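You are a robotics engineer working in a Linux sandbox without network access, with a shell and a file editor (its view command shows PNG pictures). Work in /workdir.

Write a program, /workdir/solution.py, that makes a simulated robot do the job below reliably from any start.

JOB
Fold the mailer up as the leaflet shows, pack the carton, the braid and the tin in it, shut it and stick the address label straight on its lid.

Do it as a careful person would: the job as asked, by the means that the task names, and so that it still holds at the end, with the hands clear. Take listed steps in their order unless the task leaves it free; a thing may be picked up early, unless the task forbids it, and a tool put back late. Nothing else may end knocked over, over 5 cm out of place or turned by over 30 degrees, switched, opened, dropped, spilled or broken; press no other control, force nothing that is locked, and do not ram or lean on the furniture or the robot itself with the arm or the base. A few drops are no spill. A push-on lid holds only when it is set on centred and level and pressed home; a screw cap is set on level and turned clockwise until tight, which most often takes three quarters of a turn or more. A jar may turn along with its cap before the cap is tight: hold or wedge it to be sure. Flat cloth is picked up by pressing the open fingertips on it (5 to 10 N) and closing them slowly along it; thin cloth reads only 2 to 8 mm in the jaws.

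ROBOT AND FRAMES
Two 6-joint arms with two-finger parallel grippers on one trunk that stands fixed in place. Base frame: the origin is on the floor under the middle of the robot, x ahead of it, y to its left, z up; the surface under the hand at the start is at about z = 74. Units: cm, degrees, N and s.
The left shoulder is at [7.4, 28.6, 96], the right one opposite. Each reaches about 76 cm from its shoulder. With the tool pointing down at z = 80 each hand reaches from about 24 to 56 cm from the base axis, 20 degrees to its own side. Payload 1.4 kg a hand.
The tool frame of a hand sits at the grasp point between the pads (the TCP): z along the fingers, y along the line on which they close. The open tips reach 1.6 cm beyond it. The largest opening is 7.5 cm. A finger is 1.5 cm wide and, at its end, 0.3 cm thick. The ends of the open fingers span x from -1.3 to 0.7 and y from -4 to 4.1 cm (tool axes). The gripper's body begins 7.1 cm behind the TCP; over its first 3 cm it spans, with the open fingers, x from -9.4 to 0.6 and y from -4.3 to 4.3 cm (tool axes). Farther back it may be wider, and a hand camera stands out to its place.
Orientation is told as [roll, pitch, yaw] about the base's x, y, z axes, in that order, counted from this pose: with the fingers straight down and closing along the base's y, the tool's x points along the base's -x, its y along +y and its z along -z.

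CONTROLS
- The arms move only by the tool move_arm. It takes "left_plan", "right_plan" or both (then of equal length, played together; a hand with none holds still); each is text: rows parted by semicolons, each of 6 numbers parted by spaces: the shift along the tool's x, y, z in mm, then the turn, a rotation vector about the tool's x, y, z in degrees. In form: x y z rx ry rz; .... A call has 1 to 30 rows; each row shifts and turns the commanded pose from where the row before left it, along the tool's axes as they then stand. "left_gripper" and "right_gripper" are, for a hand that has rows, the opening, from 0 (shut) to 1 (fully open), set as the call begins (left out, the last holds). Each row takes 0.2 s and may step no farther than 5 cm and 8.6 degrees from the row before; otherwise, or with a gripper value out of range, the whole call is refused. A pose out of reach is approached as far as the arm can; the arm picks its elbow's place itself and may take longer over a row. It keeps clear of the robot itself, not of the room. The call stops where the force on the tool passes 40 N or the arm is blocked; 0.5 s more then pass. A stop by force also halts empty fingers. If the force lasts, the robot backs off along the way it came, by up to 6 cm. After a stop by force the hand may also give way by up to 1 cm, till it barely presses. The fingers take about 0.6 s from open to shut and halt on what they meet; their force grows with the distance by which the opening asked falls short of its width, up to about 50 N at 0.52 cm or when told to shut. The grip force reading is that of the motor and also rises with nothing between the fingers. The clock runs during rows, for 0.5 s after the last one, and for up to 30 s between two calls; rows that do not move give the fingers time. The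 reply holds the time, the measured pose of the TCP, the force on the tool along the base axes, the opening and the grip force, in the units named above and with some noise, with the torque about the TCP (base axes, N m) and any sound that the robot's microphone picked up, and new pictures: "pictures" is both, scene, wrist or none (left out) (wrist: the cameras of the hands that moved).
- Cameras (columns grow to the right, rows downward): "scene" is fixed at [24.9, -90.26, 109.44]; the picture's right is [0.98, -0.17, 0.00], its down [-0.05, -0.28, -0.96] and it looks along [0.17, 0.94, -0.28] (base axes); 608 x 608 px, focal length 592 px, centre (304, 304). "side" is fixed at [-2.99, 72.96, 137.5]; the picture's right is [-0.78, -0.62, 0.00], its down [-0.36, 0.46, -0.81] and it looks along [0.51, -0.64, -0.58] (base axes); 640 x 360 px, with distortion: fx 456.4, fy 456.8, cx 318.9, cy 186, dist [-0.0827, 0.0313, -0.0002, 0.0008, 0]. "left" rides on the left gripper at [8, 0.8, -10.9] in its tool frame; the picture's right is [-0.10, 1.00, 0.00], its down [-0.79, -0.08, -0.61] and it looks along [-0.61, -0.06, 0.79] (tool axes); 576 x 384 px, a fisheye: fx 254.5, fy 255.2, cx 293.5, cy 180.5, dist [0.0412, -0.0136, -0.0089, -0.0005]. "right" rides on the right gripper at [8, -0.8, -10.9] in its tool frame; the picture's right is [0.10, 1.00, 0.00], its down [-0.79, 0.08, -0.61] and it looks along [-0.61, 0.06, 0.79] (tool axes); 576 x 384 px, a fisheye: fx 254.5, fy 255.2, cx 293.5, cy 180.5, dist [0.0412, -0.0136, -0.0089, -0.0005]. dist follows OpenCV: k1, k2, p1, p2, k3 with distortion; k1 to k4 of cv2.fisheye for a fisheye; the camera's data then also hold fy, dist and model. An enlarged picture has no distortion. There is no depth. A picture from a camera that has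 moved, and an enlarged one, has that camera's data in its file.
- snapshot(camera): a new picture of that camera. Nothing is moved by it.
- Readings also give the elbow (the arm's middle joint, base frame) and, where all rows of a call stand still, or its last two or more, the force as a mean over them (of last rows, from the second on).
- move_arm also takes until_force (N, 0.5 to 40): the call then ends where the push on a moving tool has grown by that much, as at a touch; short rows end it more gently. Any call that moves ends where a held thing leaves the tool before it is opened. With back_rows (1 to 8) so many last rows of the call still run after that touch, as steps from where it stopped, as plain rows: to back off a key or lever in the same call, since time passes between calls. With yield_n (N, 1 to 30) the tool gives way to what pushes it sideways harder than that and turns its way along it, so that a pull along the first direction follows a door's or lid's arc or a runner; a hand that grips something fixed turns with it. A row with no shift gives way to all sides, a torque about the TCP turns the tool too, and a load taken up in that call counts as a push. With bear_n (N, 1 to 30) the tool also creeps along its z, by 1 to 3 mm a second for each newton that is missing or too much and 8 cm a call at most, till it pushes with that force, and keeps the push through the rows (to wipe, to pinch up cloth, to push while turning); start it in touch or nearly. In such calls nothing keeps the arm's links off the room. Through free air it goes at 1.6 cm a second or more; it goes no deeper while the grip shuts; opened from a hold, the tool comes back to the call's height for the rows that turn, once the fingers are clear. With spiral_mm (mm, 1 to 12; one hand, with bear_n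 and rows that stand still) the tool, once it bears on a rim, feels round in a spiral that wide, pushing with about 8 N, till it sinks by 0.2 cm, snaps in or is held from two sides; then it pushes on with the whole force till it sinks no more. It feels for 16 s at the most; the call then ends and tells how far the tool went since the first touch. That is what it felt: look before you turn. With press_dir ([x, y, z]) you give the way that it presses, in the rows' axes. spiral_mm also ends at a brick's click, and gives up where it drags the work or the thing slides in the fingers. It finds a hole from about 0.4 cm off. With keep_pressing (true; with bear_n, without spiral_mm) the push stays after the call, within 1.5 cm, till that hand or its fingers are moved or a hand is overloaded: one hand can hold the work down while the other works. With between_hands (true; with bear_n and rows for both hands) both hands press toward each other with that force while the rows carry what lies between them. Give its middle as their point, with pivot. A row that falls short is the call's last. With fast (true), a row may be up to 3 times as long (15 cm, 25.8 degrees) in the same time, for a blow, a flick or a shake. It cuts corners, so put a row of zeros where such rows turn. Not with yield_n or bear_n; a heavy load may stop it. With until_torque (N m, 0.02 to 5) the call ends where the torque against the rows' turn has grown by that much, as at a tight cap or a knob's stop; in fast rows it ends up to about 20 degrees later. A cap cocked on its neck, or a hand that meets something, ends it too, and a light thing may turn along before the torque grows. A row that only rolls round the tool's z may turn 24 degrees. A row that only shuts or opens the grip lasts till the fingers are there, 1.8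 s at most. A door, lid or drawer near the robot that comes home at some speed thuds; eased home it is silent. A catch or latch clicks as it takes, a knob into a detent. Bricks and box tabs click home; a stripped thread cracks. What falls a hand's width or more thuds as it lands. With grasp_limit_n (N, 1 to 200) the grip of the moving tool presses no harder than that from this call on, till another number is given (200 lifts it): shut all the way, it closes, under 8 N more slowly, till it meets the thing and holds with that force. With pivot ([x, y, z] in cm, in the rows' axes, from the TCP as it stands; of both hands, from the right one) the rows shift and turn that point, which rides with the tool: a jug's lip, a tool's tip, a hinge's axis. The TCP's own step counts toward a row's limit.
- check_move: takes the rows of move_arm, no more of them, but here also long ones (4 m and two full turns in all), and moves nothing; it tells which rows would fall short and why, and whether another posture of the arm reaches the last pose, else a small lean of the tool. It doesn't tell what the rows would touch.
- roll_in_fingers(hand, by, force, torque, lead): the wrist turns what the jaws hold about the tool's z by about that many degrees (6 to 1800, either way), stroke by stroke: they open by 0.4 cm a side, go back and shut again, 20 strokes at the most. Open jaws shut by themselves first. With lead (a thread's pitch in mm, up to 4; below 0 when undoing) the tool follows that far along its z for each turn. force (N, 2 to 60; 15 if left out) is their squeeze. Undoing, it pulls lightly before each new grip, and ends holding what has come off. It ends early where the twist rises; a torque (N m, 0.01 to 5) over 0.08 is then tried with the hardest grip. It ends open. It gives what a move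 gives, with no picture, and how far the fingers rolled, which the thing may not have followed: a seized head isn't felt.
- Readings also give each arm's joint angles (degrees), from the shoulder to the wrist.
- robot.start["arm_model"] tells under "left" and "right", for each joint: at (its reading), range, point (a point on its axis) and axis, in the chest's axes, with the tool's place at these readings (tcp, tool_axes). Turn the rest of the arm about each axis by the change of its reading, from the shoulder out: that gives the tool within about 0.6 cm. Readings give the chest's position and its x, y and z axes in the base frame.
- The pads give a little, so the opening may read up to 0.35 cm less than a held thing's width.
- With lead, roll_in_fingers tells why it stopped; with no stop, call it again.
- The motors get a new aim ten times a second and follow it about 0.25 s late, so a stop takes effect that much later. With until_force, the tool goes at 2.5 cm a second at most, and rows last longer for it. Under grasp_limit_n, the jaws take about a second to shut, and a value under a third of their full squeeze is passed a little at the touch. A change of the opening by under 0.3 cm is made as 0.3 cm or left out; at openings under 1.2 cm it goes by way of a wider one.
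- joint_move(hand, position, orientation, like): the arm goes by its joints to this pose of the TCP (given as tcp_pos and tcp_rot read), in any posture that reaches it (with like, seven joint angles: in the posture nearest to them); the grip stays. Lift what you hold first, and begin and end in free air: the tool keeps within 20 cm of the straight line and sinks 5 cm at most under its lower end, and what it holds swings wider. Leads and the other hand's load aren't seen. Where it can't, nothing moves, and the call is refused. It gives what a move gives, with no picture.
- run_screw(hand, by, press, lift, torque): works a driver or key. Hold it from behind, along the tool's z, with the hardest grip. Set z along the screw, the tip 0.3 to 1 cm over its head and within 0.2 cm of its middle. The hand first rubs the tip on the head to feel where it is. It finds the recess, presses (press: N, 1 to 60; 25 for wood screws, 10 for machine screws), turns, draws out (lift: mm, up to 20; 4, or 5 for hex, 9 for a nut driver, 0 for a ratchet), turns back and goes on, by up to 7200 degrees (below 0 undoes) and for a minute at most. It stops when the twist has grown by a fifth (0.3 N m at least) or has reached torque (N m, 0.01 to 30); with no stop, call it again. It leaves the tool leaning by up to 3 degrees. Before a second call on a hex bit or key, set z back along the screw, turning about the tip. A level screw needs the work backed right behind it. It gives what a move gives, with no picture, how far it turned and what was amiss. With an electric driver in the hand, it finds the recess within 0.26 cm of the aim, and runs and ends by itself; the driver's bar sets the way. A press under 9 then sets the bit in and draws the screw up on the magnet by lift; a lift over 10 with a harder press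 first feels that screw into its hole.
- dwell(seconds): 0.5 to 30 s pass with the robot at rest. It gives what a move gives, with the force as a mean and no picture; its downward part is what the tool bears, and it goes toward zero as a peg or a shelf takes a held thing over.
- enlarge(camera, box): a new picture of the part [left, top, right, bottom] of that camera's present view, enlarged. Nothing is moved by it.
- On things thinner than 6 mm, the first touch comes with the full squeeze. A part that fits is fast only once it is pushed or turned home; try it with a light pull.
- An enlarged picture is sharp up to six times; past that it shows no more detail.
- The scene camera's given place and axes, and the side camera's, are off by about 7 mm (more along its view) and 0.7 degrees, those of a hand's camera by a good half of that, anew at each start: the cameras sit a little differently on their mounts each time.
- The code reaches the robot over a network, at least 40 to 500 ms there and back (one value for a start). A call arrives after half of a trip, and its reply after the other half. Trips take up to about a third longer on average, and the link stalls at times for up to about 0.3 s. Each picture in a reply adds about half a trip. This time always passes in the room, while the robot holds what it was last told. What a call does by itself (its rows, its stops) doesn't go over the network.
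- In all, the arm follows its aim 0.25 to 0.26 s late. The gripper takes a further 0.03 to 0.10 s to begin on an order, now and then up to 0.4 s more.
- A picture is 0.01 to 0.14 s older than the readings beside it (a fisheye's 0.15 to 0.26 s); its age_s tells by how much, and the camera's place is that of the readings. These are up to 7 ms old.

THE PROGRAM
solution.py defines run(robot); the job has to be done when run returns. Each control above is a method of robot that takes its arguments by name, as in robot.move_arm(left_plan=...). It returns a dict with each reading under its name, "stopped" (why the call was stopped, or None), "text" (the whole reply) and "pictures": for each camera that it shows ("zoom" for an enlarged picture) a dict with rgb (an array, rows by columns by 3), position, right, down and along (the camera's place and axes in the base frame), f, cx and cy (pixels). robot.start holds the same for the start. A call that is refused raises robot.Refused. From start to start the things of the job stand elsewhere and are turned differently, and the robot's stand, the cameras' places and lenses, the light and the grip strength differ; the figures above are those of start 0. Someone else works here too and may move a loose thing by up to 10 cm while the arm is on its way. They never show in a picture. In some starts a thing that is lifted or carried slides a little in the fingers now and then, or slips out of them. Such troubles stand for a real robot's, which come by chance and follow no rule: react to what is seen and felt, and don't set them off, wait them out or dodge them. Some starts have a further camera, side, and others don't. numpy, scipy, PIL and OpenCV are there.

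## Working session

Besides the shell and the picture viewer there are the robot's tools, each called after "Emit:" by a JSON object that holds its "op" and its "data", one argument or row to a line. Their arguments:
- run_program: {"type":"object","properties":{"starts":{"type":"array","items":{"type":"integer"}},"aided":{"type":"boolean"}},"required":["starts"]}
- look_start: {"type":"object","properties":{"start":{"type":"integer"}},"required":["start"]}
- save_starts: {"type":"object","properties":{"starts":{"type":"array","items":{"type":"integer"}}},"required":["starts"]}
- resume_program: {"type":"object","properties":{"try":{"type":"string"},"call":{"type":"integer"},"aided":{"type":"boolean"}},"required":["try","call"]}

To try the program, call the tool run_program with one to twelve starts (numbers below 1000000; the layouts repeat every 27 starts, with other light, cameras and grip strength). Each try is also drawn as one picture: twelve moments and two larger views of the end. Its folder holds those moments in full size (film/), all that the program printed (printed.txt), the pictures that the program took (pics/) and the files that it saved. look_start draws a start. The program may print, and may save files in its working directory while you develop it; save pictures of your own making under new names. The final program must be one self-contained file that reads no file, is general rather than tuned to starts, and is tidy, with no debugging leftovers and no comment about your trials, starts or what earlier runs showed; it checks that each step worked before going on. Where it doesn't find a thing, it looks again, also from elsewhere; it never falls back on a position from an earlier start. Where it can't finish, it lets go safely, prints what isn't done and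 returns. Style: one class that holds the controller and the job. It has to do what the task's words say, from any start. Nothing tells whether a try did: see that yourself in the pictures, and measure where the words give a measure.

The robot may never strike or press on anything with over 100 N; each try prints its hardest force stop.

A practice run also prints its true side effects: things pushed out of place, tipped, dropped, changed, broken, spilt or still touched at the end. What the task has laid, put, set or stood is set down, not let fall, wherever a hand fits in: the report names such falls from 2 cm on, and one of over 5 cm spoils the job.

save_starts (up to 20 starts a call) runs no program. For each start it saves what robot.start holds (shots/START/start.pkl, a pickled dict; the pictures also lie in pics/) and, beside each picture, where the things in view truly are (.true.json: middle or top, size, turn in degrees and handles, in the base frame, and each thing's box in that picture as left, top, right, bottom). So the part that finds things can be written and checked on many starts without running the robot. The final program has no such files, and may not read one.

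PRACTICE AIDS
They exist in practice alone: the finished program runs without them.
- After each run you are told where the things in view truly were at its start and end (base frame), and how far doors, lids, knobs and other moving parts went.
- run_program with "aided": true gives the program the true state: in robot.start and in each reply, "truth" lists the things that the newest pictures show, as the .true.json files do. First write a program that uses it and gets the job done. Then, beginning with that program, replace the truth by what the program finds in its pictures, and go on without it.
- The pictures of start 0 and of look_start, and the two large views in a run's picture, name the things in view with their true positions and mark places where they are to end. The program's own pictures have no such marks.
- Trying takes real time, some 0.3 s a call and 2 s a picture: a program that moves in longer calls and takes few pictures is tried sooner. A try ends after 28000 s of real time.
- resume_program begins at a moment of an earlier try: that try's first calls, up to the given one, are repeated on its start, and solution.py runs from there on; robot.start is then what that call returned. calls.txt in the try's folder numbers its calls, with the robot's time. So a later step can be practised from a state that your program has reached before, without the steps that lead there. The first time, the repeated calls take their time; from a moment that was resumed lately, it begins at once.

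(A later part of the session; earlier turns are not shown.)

Emit:
{"op": "run_program", "data": {
  "starts": [1063,1064,1065,1066,1067]
}}

```text
start 1063: the program ran to its end; ended at 378 s after 184 calls; force stops 0; side effects: none; picture: runs/133_start1063/film.png
truly, at the start (base frame, cm): mailer middle [45.7, 12.0, 74.1], turned -77.0 degrees; carton middle [45.9, -23.8, 75.2], turned -96.0 degrees; mailer inside top [46.1, 12.1, 74.3], turned -77.0 degrees; braid middle [54.0, -25.1, 75.2], turned -103.0 degrees; tin middle [62.2, -26.5, 75.2], turned -91.0 degrees; address label middle [49.6, 46.2, 81.5], turned -121.0 degrees; mailer front wall middle [37.2, 10.0, 74.1], turned to 0.0 degrees (shut 90.0, open 0.0); mailer left front ear middle [34.7, 21.0, 74.1], turned to -0.0 degrees (shut 90.0, open 0.0); mailer right front ear middle [39.9, -0.9, 74.1], turned to -0.0 degrees (shut 90.0, open 0.0); mailer left outer wall middle [42.7, 24.7, 74.1], turned to -0.0 degrees (shut 90.0, open 0.0); mailer left wall top middle [41.8, 28.5, 74.1], turned to 0.0 degrees (shut 90.0, open 0.0); mailer right outer wall middle [48.7, -0.6, 74.1], turned to -0.0 degrees (shut 90.0, open 0.0); mailer back wall middle [54.3, 14.0, 74.1], turned to -0.0 degrees (shut 90.0, open 0.0); mailer left inner wall middle [40.9, 32.3, 74.1], turned to 0.0 degrees (shut 90.0, open 0.0); mailer right wall top middle [49.6, -4.5, 74.1], turned to 0.0 degrees (shut 90.0, open 0.0); mailer left back ear middle [51.6, 25.0, 74.1], turned to 0.0 degrees (shut 90.0, open 0.0)
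truly, at the end (base frame, cm): mailer middle [39.4, 0.8, 74.1], turned -91.0 degrees; carton middle [45.9, -23.8, 75.2], turned -96.0 degrees; mailer inside top [39.8, 0.8, 74.3], turned -91.0 degrees; braid middle [54.0, -25.1, 75.2], turned -103.0 degrees; tin middle [62.2, -26.5, 75.2], turned -91.0 degrees; address label middle [49.6, 46.2, 81.5], turned -121.0 degrees; mailer right lid wing middle [44.8, -10.2, 86.3], turned to 0.4 degrees (shut 90.0, open 0.0); mailer right wall top middle [39.3, -8.2, 81.4], turned to 93.1 degrees (shut 90.0, open 0.0); mailer right outer wall middle [39.3, -8.6, 77.8], turned to 89.6 degrees (shut 90.0, open 0.0); mailer left lid wing middle [45.1, 11.6, 86.3], turned to 0.1 degrees (shut 90.0, open 0.0); mailer right inner wall middle [39.3, -7.9, 77.9], turned to 86.3 degrees (shut 90.0, open 0.0); mailer right front ear middle [36.3, -8.2, 77.7], turned to 89.4 degrees (shut 90.0, open 0.0); mailer lid middle [45.0, 0.7, 86.4], turned to -0.3 degrees (shut 90.0, open 0.0); mailer right back ear middle [42.3, -8.3, 77.7], turned to 89.4 degrees (shut 90.0, open 0.0); mailer tuck flap middle [45.3, 0.7, 94.7], turned to -0.0 degrees (shut 90.0, open 0.0); mailer left front ear middle [36.5, 9.5, 77.7], turned to 96.9 degrees (shut 90.0, open 0.0)
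truly, parts that move: mailer front wall turns from 90 (shut) to 0 (open) degrees: 0 at the start, -0.1 to 151.1 on the way, 88.6 at the end; mailer left front ear turns from 90 (shut) to 0 (open) degrees: -0 at the start, -44.3 to 172 on the way, 96.9 at the end; mailer right front ear turns from 90 (shut) to 0 (open) degrees: -0 at the start, -44.3 to 172 on the way, 89.4 at the end; mailer left outer wall turns from 90 (shut) to 0 (open) degrees: -0 at the start, -0 to 7.4 on the way, 0.4 at the end; mailer left wall top turns from 90 (shut) to 0 (open) degrees: 0 at the start, 0 to 0 on the way, 0 at the end; mailer right outer wall turns from 90 (shut) to 0 (open) degrees: -0 at the start, -0 to 90.4 on the way, 89.6 at the end; mailer back wall turns from 90 (shut) to 0 (open) degrees: -0 at the start, -0.1 to 88.8 on the way, 88 at the end; mailer left inner wall turns from 90 (shut) to 0 (open) degrees: 0 at the start, 0 to 0 on the way, 0 at the end
Stopped because a move was cut short: out of reach. Not done: fold the mailer; pack the carton, the braid and the tin; shut the lid; stick the label on.

start 1064: the program ran to its end; ended at 523 s after 324 calls; force stops 0; side effects: none; picture: runs/133_start1064/film.png
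truly, at the start (base frame, cm): mailer middle [42.0, -1.5, 74.1], turned -145.0 degrees; carton middle [36.0, -42.5, 75.2], turned -90.0 degrees; mailer inside top [42.2, -1.8, 74.3], turned -145.0 degrees; braid middle [44.2, -43.0, 75.2], turned -97.0 degrees; tin middle [52.5, -43.5, 75.2], turned -85.0 degrees; address label middle [48.8, 30.5, 81.5], turned -83.0 degrees; label feeder middle [52.8, 31.0, 77.7], turned -83.0 degrees; order tray middle [44.2, -43.0, 74.6], turned -93.0 degrees; mailer left front ear middle [46.2, 12.1, 74.1], turned to -0.0 degrees (shut 90.0, open 0.0); mailer front wall middle [36.9, 5.7, 74.1], turned to 0.0 degrees (shut 90.0, open 0.0)
truly, at the end (base frame, cm): mailer middle [38.7, 0.4, 74.1], turned -82.0 degrees; carton middle [39.0, 3.4, 75.1], turned 8.0 degrees; mailer inside top [39.1, 0.5, 74.3], turned -82.0 degrees; braid middle [41.6, -46.3, 76.8], turned -20.0 degrees; tin middle [55.2, -44.3, 75.2], turned -85.0 degrees; address label middle [48.8, 30.5, 81.5], turned -83.0 degrees; order tray middle [47.1, -43.9, 74.6], turned -93.0 degrees; mailer left lid wing middle [42.6, 11.9, 86.3], turned to 0.3 degrees (shut 90.0, open 0.0); mailer left wall top middle [37.6, 9.4, 81.4], turned to 94.3 degrees (shut 90.0, open 0.0); mailer left front ear middle [34.7, 9.0, 77.7], turned to 89.5 degrees (shut 90.0, open 0.0); mailer left outer wall middle [37.5, 9.7, 77.8], turned to 89.6 degrees (shut 90.0, open 0.0); mailer left inner wall middle [37.6, 9.0, 77.8], turned to 85.1 degrees (shut 90.0, open 0.0); mailer left back ear middle [40.5, 9.8, 77.7], turned to 89.5 degrees (shut 90.0, open 0.0); label feeder middle [52.8, 31.0, 77.7], turned -83.0 degrees; mailer tuck flap middle [44.1, 1.2, 94.7], turned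 to 0.0 degrees (shut 90.0, open 0.0); mailer lid middle [44.0, 1.1, 86.4], turned to 0.1 degrees (shut 90.0, open 0.0)
truly, parts that move: mailer left front ear turns from 90 (shut) to 0 (open) degrees: -0 at the start, -27.9 to 172 on the way, 89.5 at the end; mailer front wall turns from 90 (shut) to 0 (open) degrees: 0 at the start, 0 to 146.7 on the way, 89.1 at the end; mailer right lid wing turns from 90 (shut) to 0 (open) degrees: 0 at the start, 0 to 0.1 on the way, 0.1 at the end; mailer right back ear turns from 90 (shut) to 0 (open) degrees: 0 at the start, 0 to 172 on the way, 89.4 at the end; mailer right wall top turns from 90 (shut) to 0 (open) degrees: -0 at the start, -0 to 90.8 on the way, 89.6 at the end; mailer right inner wall turns from 90 (shut) to 0 (open) degrees: -0 at the start, -0 to 109.9 on the way, 89.8 at the end; mailer right outer wall turns from 90 (shut) to 0 (open) degrees: -0 at the start, -0.1 to 90.5 on the way, 89.6 at the end; mailer lid turns from 90 (shut) to 0 (open) degrees: -0 at the start, -0 to 0.1 on the way, 0.1 at the end
Stopped because the braid could not be packed. Not done: pack the carton, the braid and the tin; shut the lid; stick the label on.

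start 1065: the program ran to its end; ended at 741 s after 360 calls; force stops 0; side effects: none; picture: runs/133_start1065/film.png
truly, at the start (base frame, cm): mailer middle [34.4, -2.3, 74.1], turned -75.0 degrees; carton middle [28.1, -40.4, 75.2], turned -91.0 degrees; mailer inside top [34.8, -2.2, 74.3], turned -75.0 degrees; braid middle [36.3, -41.0, 75.2], turned -98.0 degrees; tin middle [44.6, -41.6, 75.2], turned -86.0 degrees; address label middle [37.8, 32.8, 81.5], turned -59.0 degrees; mailer right inner wall middle [39.9, -22.5, 74.1], turned to 0.0 degrees (shut 90.0, open 0.0); mailer right wall top middle [38.9, -18.7, 74.1], turned to 0.0 degrees (shut 90.0, open 0.0); mailer left front ear middle [23.1, 6.2, 74.1], turned to -0.0 degrees (shut 90.0, open 0.0); mailer front wall middle [26.0, -4.7, 74.1], turned to -0.0 degrees (shut 90.0, open 0.0); order tray middle [36.3, -41.0, 74.6], turned -94.0 degrees; mailer right outer wall middle [37.8, -14.9, 74.1], turned to -0.0 degrees (shut 90.0, open 0.0); mailer left outer wall middle [31.0, 10.2, 74.1], turned to -0.0 degrees (shut 90.0, open 0.0); mailer right front ear middle [29.0, -15.5, 74.1], turned to -0.0 degrees (shut 90.0, open 0.0); mailer left wall top middle [29.9, 14.0, 74.1], turned to 0.0 degrees (shut 90.0, open 0.0); mailer left back ear middle [39.8, 10.8, 74.1], turned to 0.0 degrees (shut 90.0, open 0.0)
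truly, at the end (base frame, cm): mailer middle [40.8, -4.1, 74.1], turned -87.0 degrees; carton middle [40.7, -1.5, 75.1], turned 3.0 degrees; mailer inside top [41.2, -4.1, 74.3], turned -87.0 degrees; braid middle [41.1, -7.4, 75.1], turned 3.0 degrees; tin middle [41.0, -1.7, 76.7], turned -54.0 degrees; address label middle [40.9, -6.2, 81.4], turned -87.0 degrees; mailer right wall top middle [41.3, -13.1, 81.5], turned to 88.2 degrees (shut 90.0, open 0.0); mailer right front ear middle [38.4, -13.3, 77.7], turned to 89.5 degrees (shut 90.0, open 0.0); mailer right lid wing middle [41.4, -11.7, 78.6], turned to 103.0 degrees (shut 90.0, open 0.0); mailer right outer wall middle [41.3, -13.5, 77.8], turned to 89.6 degrees (shut 90.0, open 0.0); mailer right inner wall middle [41.3, -12.8, 77.9], turned to 91.2 degrees (shut 90.0, open 0.0); mailer right back ear middle [44.1, -13.0, 77.6], turned to 89.5 degrees (shut 90.0, open 0.0); mailer left wall top middle [40.3, 4.9, 81.4], turned to 93.1 degrees (shut 90.0, open 0.0); mailer lid middle [40.8, -4.1, 81.2], turned to 91.5 degrees (shut 90.0, open 0.0); mailer left outer wall middle [40.3, 5.2, 77.8], turned to 89.6 degrees (shut 90.0, open 0.0); mailer left front ear middle [37.4, 4.7, 77.7], turned to 89.5 degrees (shut 90.0, open 0.0)
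truly, parts that move: mailer right inner wall turns from 90 (shut) to 0 (open) degrees: 0 at the start, 0 to 109 on the way, 91.2 at the end; mailer right wall top turns from 90 (shut) to 0 (open) degrees: 0 at the start, 0 to 97.9 on the way, 88.2 at the end; mailer left front ear turns from 90 (shut) to 0 (open) degrees: -0 at the start, -31 to 172 on the way, 89.5 at the end; mailer front wall turns from 90 (shut) to 0 (open) degrees: -0 at the start, -0 to 147.9 on the way, 89.3 at the end; mailer right outer wall turns from 90 (shut) to 0 (open) degrees: -0 at the start, -0 to 90.4 on the way, 89.6 at the end; mailer left outer wall turns from 90 (shut) to 0 (open) degrees: -0 at the start, -0 to 90.4 on the way, 89.6 at the end; mailer right front ear turns from 90 (shut) to 0 (open) degrees: -0 at the start, -31 to 172 on the way, 89.5 at the end; mailer left wall top turns from 90 (shut) to 0 (open) degrees: 0 at the start, 0 to 99.2 on the way, 93.1 at the end
The mailer is folded, packed, shut and labelled.

start 1066: the program ran to its end; ended at 676 s after 383 calls; force stops 0; side effects: none; picture: runs/133_start1066/film.png
truly, at the start (base frame, cm): mailer middle [42.8, 3.0, 74.1], turned -132.0 degrees; carton middle [35.4, -37.0, 75.2], turned -101.0 degrees; mailer inside top [43.1, 2.8, 74.3], turned -132.0 degrees; braid middle [43.3, -39.0, 75.2], turned -108.0 degrees; tin middle [51.4, -41.1, 75.2], turned -96.0 degrees; address label middle [41.6, 35.9, 81.5], turned -123.0 degrees; mailer right inner wall middle [28.8, -12.4, 74.1], turned to 0.0 degrees (shut 90.0, open 0.0); mailer right wall top middle [31.4, -9.5, 74.1], turned to 0.0 degrees (shut 90.0, open 0.0); mailer right back ear middle [41.7, -11.1,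 74.1], turned to 0.0 degrees (shut 90.0, open 0.0); label feeder middle [45.0, 33.7, 77.7], turned -123.0 degrees; mailer right outer wall middle [34.1, -6.6, 74.1], turned to -0.0 degrees (shut 90.0, open 0.0); mailer right lid wing middle [48.4, -16.7, 74.1], turned to 0.0 degrees (shut 90.0, open 0.0); order tray middle [43.3, -39.0, 74.6], turned -104.0 degrees; mailer right front ear middle [28.8, 0.5, 74.1], turned to -0.0 degrees (shut 90.0, open 0.0); mailer back wall middle [49.4, -2.9, 74.1], turned to -0.0 degrees (shut 90.0, open 0.0); mailer lid middle [55.7, -8.7, 74.1], turned to -0.0 degrees (shut 90.0, open 0.0)
truly, at the end (base frame, cm): mailer middle [46.0, -5.9, 74.1], turned -109.0 degrees; carton middle [47.5, -3.6, 75.1], turned -18.0 degrees; mailer inside top [46.4, -6.0, 74.3], turned -109.0 degrees; braid middle [45.6, -9.2, 75.1], turned 161.0 degrees; tin middle [47.6, -3.8, 76.7], turned -106.0 degrees; address label middle [45.1, -7.9, 81.4], turned -108.0 degrees; mailer right wall top middle [43.1, -14.5, 81.5], turned to 88.0 degrees (shut 90.0, open 0.0); mailer right lid wing middle [43.8, -13.2, 78.6], turned to 102.8 degrees (shut 90.0, open 0.0); mailer right front ear middle [40.3, -13.5, 77.7], turned to 89.8 degrees (shut 90.0, open 0.0); mailer right outer wall middle [43.0, -14.8, 77.8], turned to 89.6 degrees (shut 90.0, open 0.0); mailer right inner wall middle [43.2, -14.1, 77.9], turned to 91.5 degrees (shut 90.0, open 0.0); mailer right back ear middle [45.7, -15.4, 77.6], turned to 89.5 degrees (shut 90.0, open 0.0); mailer left wall top middle [48.9, 2.6, 81.4], turned to 93.9 degrees (shut 90.0, open 0.0); mailer lid middle [46.0, -5.9, 81.2], turned to 91.5 degrees (shut 90.0, open 0.0); mailer left outer wall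 middle [49.0, 2.9, 77.8], turned to 89.7 degrees (shut 90.0, open 0.0); mailer left front ear middle [46.1, 3.5, 77.7], turned to 89.8 degrees (shut 90.0, open 0.0)
truly, parts that move: mailer right inner wall turns from 90 (shut) to 0 (open) degrees: 0 at the start, 0 to 108.9 on the way, 91.5 at the end; mailer right wall top turns from 90 (shut) to 0 (open) degrees: 0 at the start, 0 to 99.1 on the way, 88 at the end; mailer right back ear turns from 90 (shut) to 0 (open) degrees: 0 at the start, 0 to 172 on the way, 89.5 at the end; mailer right outer wall turns from 90 (shut) to 0 (open) degrees: -0 at the start, -0 to 90.4 on the way, 89.6 at the end; mailer right lid wing turns from 90 (shut) to 0 (open) degrees: 0 at the start, 0 to 172 on the way, 102.8 at the end; mailer right front ear turns from 90 (shut) to 0 (open) degrees: -0 at the start, -30.5 to 172 on the way, 89.8 at the end; mailer back wall turns from 90 (shut) to 0 (open) degrees: -0 at the start, -0 to 91.1 on the way, 91 at the end; mailer lid turns from 90 (shut) to 0 (open) degrees: -0 at the start, -0.6 to 91.5 on the way, 91.5 at the end
The mailer is folded, packed, shut and labelled.

start 1067: the program ran to its end; ended at 697 s after 390 calls; force stops 0; side effects: none; picture: runs/133_start1067/film.png
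truly, at the start (base frame, cm): mailer middle [50.5, 2.5, 74.1], turned -32.0 degrees; carton middle [45.1, -41.5, 75.2], turned -22.0 degrees; mailer inside top [50.7, 2.8, 74.3], turned -32.0 degrees; braid middle [48.5, -34.0, 75.2], turned -29.0 degrees; tin middle [52.0, -26.5, 75.2], turned -17.0 degrees; address label middle [54.5, 37.3, 81.5], turned -85.0 degrees; order tray middle [48.5, -34.0, 74.6], turned -25.0 degrees; label feeder middle [58.5, 37.7, 77.7], turned -85.0 degrees; mailer left inner wall middle [32.9, 13.7, 74.1], turned to 0.0 degrees (shut 90.0, open 0.0); mailer left lid wing middle [50.6, 23.0, 74.1], turned to 0.0 degrees (shut 90.0, open 0.0); mailer left back ear middle [45.6, 15.9, 74.1], turned to 0.0 degrees (shut 90.0, open 0.0); mailer left wall top middle [36.2, 11.6, 74.1], turned to 0.0 degrees (shut 90.0, open 0.0); mailer left outer wall middle [39.5, 9.5, 74.1], turned to -0.0 degrees (shut 90.0, open 0.0)
truly, at the end (base frame, cm): mailer middle [41.4, 0.0, 74.1], turned -88.0 degrees; carton middle [42.4, 2.5, 75.1], turned 1.0 degrees; mailer inside top [41.8, 0.0, 74.3], turned -88.0 degrees; braid middle [42.2, -3.3, 75.1], turned 2.0 degrees; tin middle [41.9, 2.5, 76.7], turned -4.0 degrees; address label middle [41.7, -2.0, 81.4], turned -88.0 degrees; mailer right wall top middle [41.8, -9.0, 81.4], turned to 91.0 degrees (shut 90.0, open 0.0); mailer right front ear middle [38.9, -9.1, 77.7], turned to 89.5 degrees (shut 90.0, open 0.0); mailer right lid wing middle [42.0, -7.6, 78.6], turned to 102.9 degrees (shut 90.0, open 0.0); mailer right outer wall middle [41.8, -9.3, 77.8], turned to 89.6 degrees (shut 90.0, open 0.0); mailer right inner wall middle [41.8, -8.6, 77.9], turned to 88.5 degrees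 (shut 90.0, open 0.0); mailer right back ear middle [44.6, -8.9, 77.6], turned to 89.5 degrees (shut 90.0, open 0.0); mailer left wall top middle [41.1, 9.0, 81.4], turned to 94.4 degrees (shut 90.0, open 0.0); mailer lid middle [41.5, 0.0, 81.2], turned to 91.5 degrees (shut 90.0, open 0.0); mailer left outer wall middle [41.0, 9.3, 77.8], turned to 89.7 degrees (shut 90.0, open 0.0); mailer left front ear middle [38.2, 8.9, 77.7], turned to 89.5 degrees (shut 90.0, open 0.0)
truly, parts that move: mailer left inner wall turns from 90 (shut) to 0 (open) degrees: 0 at the start, 0 to 110.4 on the way, 85.1 at the end; mailer left lid wing turns from 90 (shut) to 0 (open) degrees: 0 at the start, -0.1 to 172 on the way, 103.2 at the end; mailer left back ear turns from 90 (shut) to 0 (open) degrees: 0 at the start, 0 to 172 on the way, 89.5 at the end; mailer left wall top turns from 90 (shut) to 0 (open) degrees: 0 at the start, 0 to 99.1 on the way, 94.4 at the end; mailer left outer wall turns from 90 (shut) to 0 (open) degrees: -0 at the start, -0 to 90.4 on the way, 89.7 at the end; mailer front wall turns from 90 (shut) to 0 (open) degrees: 0 at the start, 0 to 147.2 on the way, 89.3 at the end; mailer left front ear turns from 90 (shut) to 0 (open) degrees: -0 at the start, -27.9 to 172 on the way, 89.5 at the end; mailer right front ear turns from 90 (shut) to 0 (open) degrees: -0 at the start, -27.9 to 172 on the way, 89.5 at the end
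The mailer is folded, packed, shut and labelled.
```

View /workdir/runs/133_start1063/film.png

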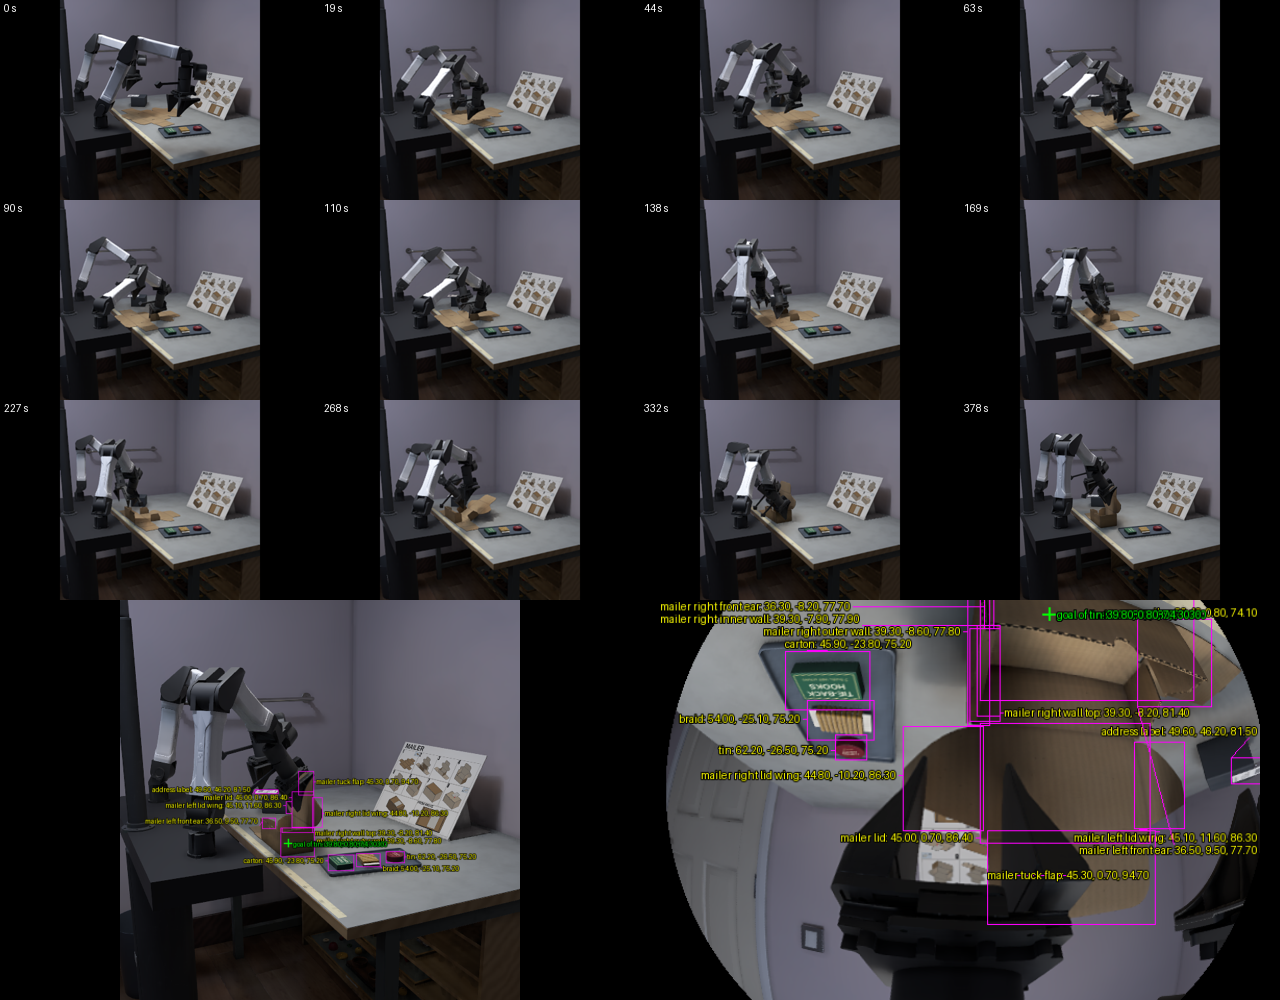

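View /workdir/runs/133_start1064/film.png

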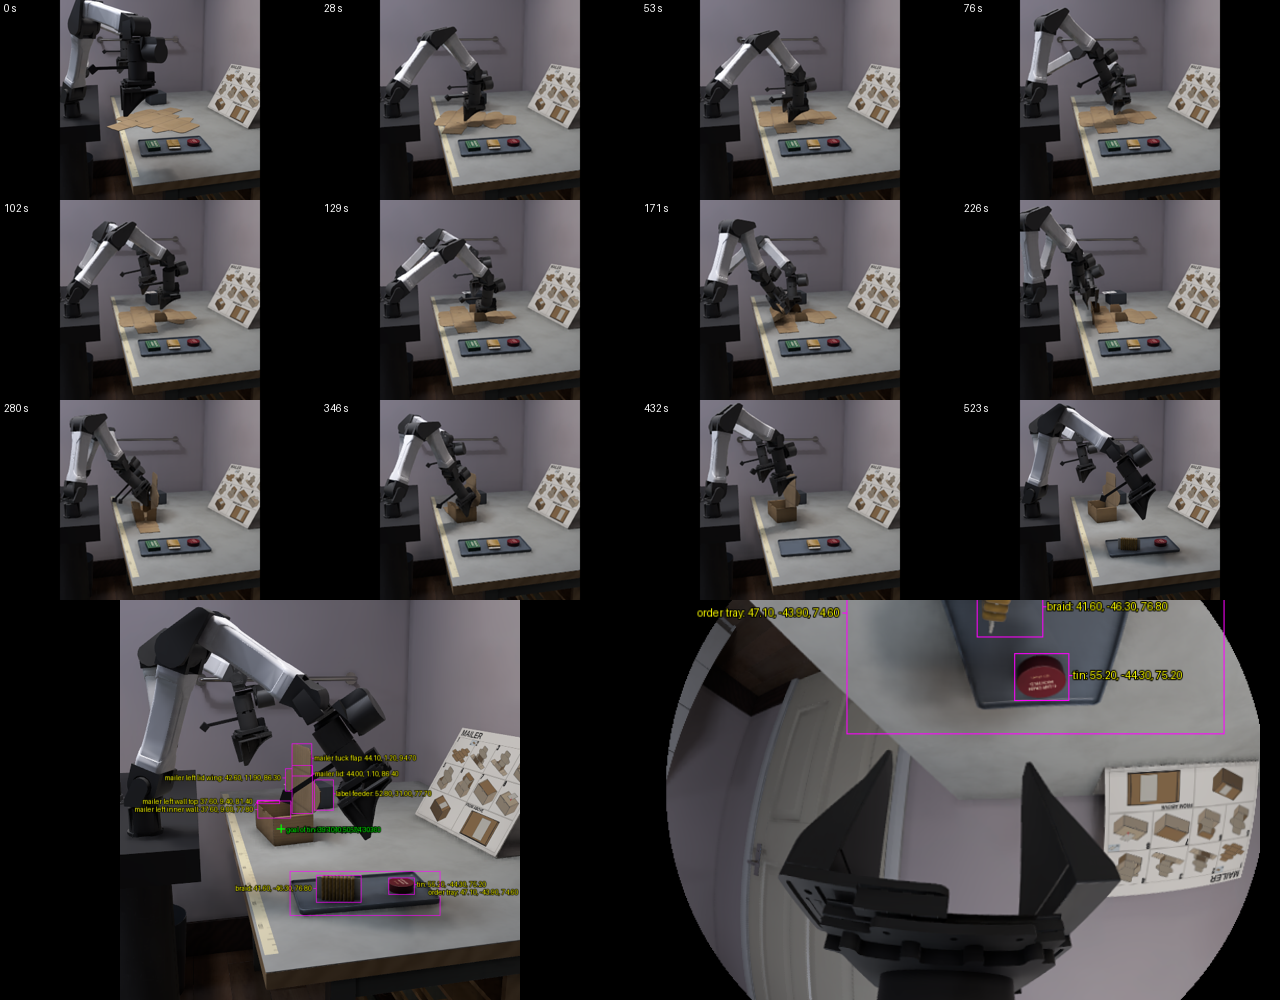

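```bash
cd /workdir && tail -25 runs/133_start1063/calls.txt | cut -c1-260; echo; ls runs/133_start1063/pics | tail; echo; tail -90 runs/133_start1064/calls.txt | cut -c1-200; ls runs/133_start1064/pics | tail -40
```

```text
160 329.1 s move_arm
161 332.2 s move_arm
162 333.7 s move_arm
163 335.6 s move_arm
164 336.9 s move_arm
165 339.4 s move_arm
166 343.3 s move_arm
167 344.5 s move_arm
168 345.6 s move_arm
169 346.6 s move_arm
170 347.7 s move_arm
171 349.6 s move_arm
172 350.7 s move_arm
173 355.9 s move_arm
174 357.2 s move_arm
175 359.3 s move_arm
176 361.4 s move_arm
177 363.1 s move_arm
178 366.6 s move_arm
179 366.9 s snapshot
180 370.3 s move_arm
181 371.4 s move_arm
182 373.1 s move_arm
183 374.8 s move_arm
184 377.5 s move_arm

159_right.json
159_right.png
167_left.json
167_left.png
174_right.json
174_right.png
184_right.json
184_right.png
215_left.json
215_left.png

235 392.7 s snapshot
236 392.8 s snapshot
237 395.5 s move_arm
238 395.5 s snapshot
239 399.2 s move_arm
240 399.3 s snapshot
241 400.5 s move_arm
242 400.7 s snapshot
243 402.8 s move_arm
244 406.6 s move_arm
245 408.3 s move_arm
246 412.5 s move_arm
247 412.5 s snapshot
248 412.6 s snapshot
249 415.5 s move_arm
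250 417.3 s move_arm
251 419.0 s move_arm
252 422.6 s move_arm
253 423.6 s move_arm
254 427.6 s move_arm
255 427.6 s snapshot
256 431.8 s move_arm
257 434.3 s move_arm
258 434.4 s snapshot
259 437.9 s move_arm
260 438.0 s snapshot
261 439.2 s move_arm
262 439.2 s snapshot
263 441.5 s move_arm
264 448.4 s move_arm
265 451.0 s move_arm
266 454.4 s move_arm
267 454.4 s snapshot
268 456.4 s move_arm
269 456.4 s snapshot
270 457.7 s move_arm
271 457.7 s snapshot
272 459.9 s move_arm
273 465.9 s move_arm
274 468.1 s move_arm
275 469.8 s move_arm
276 469.9 s snapshot
277 471.8 s move_arm
278 471.9 s snapshot
279 474.8 s move_arm
280 474.9 s snapshot
281 478.5 s move_arm
282 478.6 s snapshot
283 480.6 s move_arm
284 480.7 s snapshot
285 481.9 s move_arm
286 482.0 s snapshot
287 484.4 s move_arm
288 484.5 s snapshot
289 487.7 s move_arm
290 487.7 s snapshot
291 490.6 s move_arm
292 490.6 s snapshot
293 492.3 s move_arm
294 492.4 s snapshot
295 493.7 s move_arm
296 493.7 s snapshot
297 496.6 s move_arm
298 496.6 s snapshot
299 498.8 s move_arm
300 498.8 s snapshot
301 502.0 s move_arm
302 502.0 s snapshot
303 504.9 s move_arm
304 505.1 s snapshot
305 506.4 s move_arm
306 506.5 s snapshot
307 507.8 s move_arm
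308 507.8 s snapshot
309 509.1 s move_arm
310 509.1 s snapshot
311 511.6 s move_arm
312 511.7 s snapshot
313 513.6 s move_arm
314 513.7 s snapshot
315 515.0 s move_arm
316 515.0 s snapshot
317 516.3 s move_arm
318 516.3 s snapshot
319 517.6 s move_arm
320 517.7 s snapshot
321 519.0 s move_arm
322 519.0 s snapshot
323 520.7 s move_arm
324 523.0 s move_arm
326_right.json
326_right.png
328_right.json
328_right.png
330_right.json
330_right.png
332_right.json
332_right.png
334_right.json
334_right.png
336_right.json
336_right.png
338_right.json
338_right.png
340_right.json
340_right.png
342_right.json
342_right.png
344_right.json
344_right.png
346_right.json
346_right.png
349_right.json
349_right.png
351_right.json
351_right.png
353_right.json
353_right.png
355_right.json
355_right.png
357_right.json
357_right.png
359_right.json
359_right.png
361_right.json
361_right.png
363_right.json
363_right.png
365_right.json
365_right.png
```

```bash
cd /workdir; wc -l src/*
```

```text
   572 src/0_head.py
   430 src/1_core.py
   128 src/2_drag.py
   332 src/3_fold.py
   158 src/4_pack.py
   119 src/5_lid.py
   140 src/6_label.py
    46 src/7_job.py
     4 src/9_tail.py
  1929 total
```

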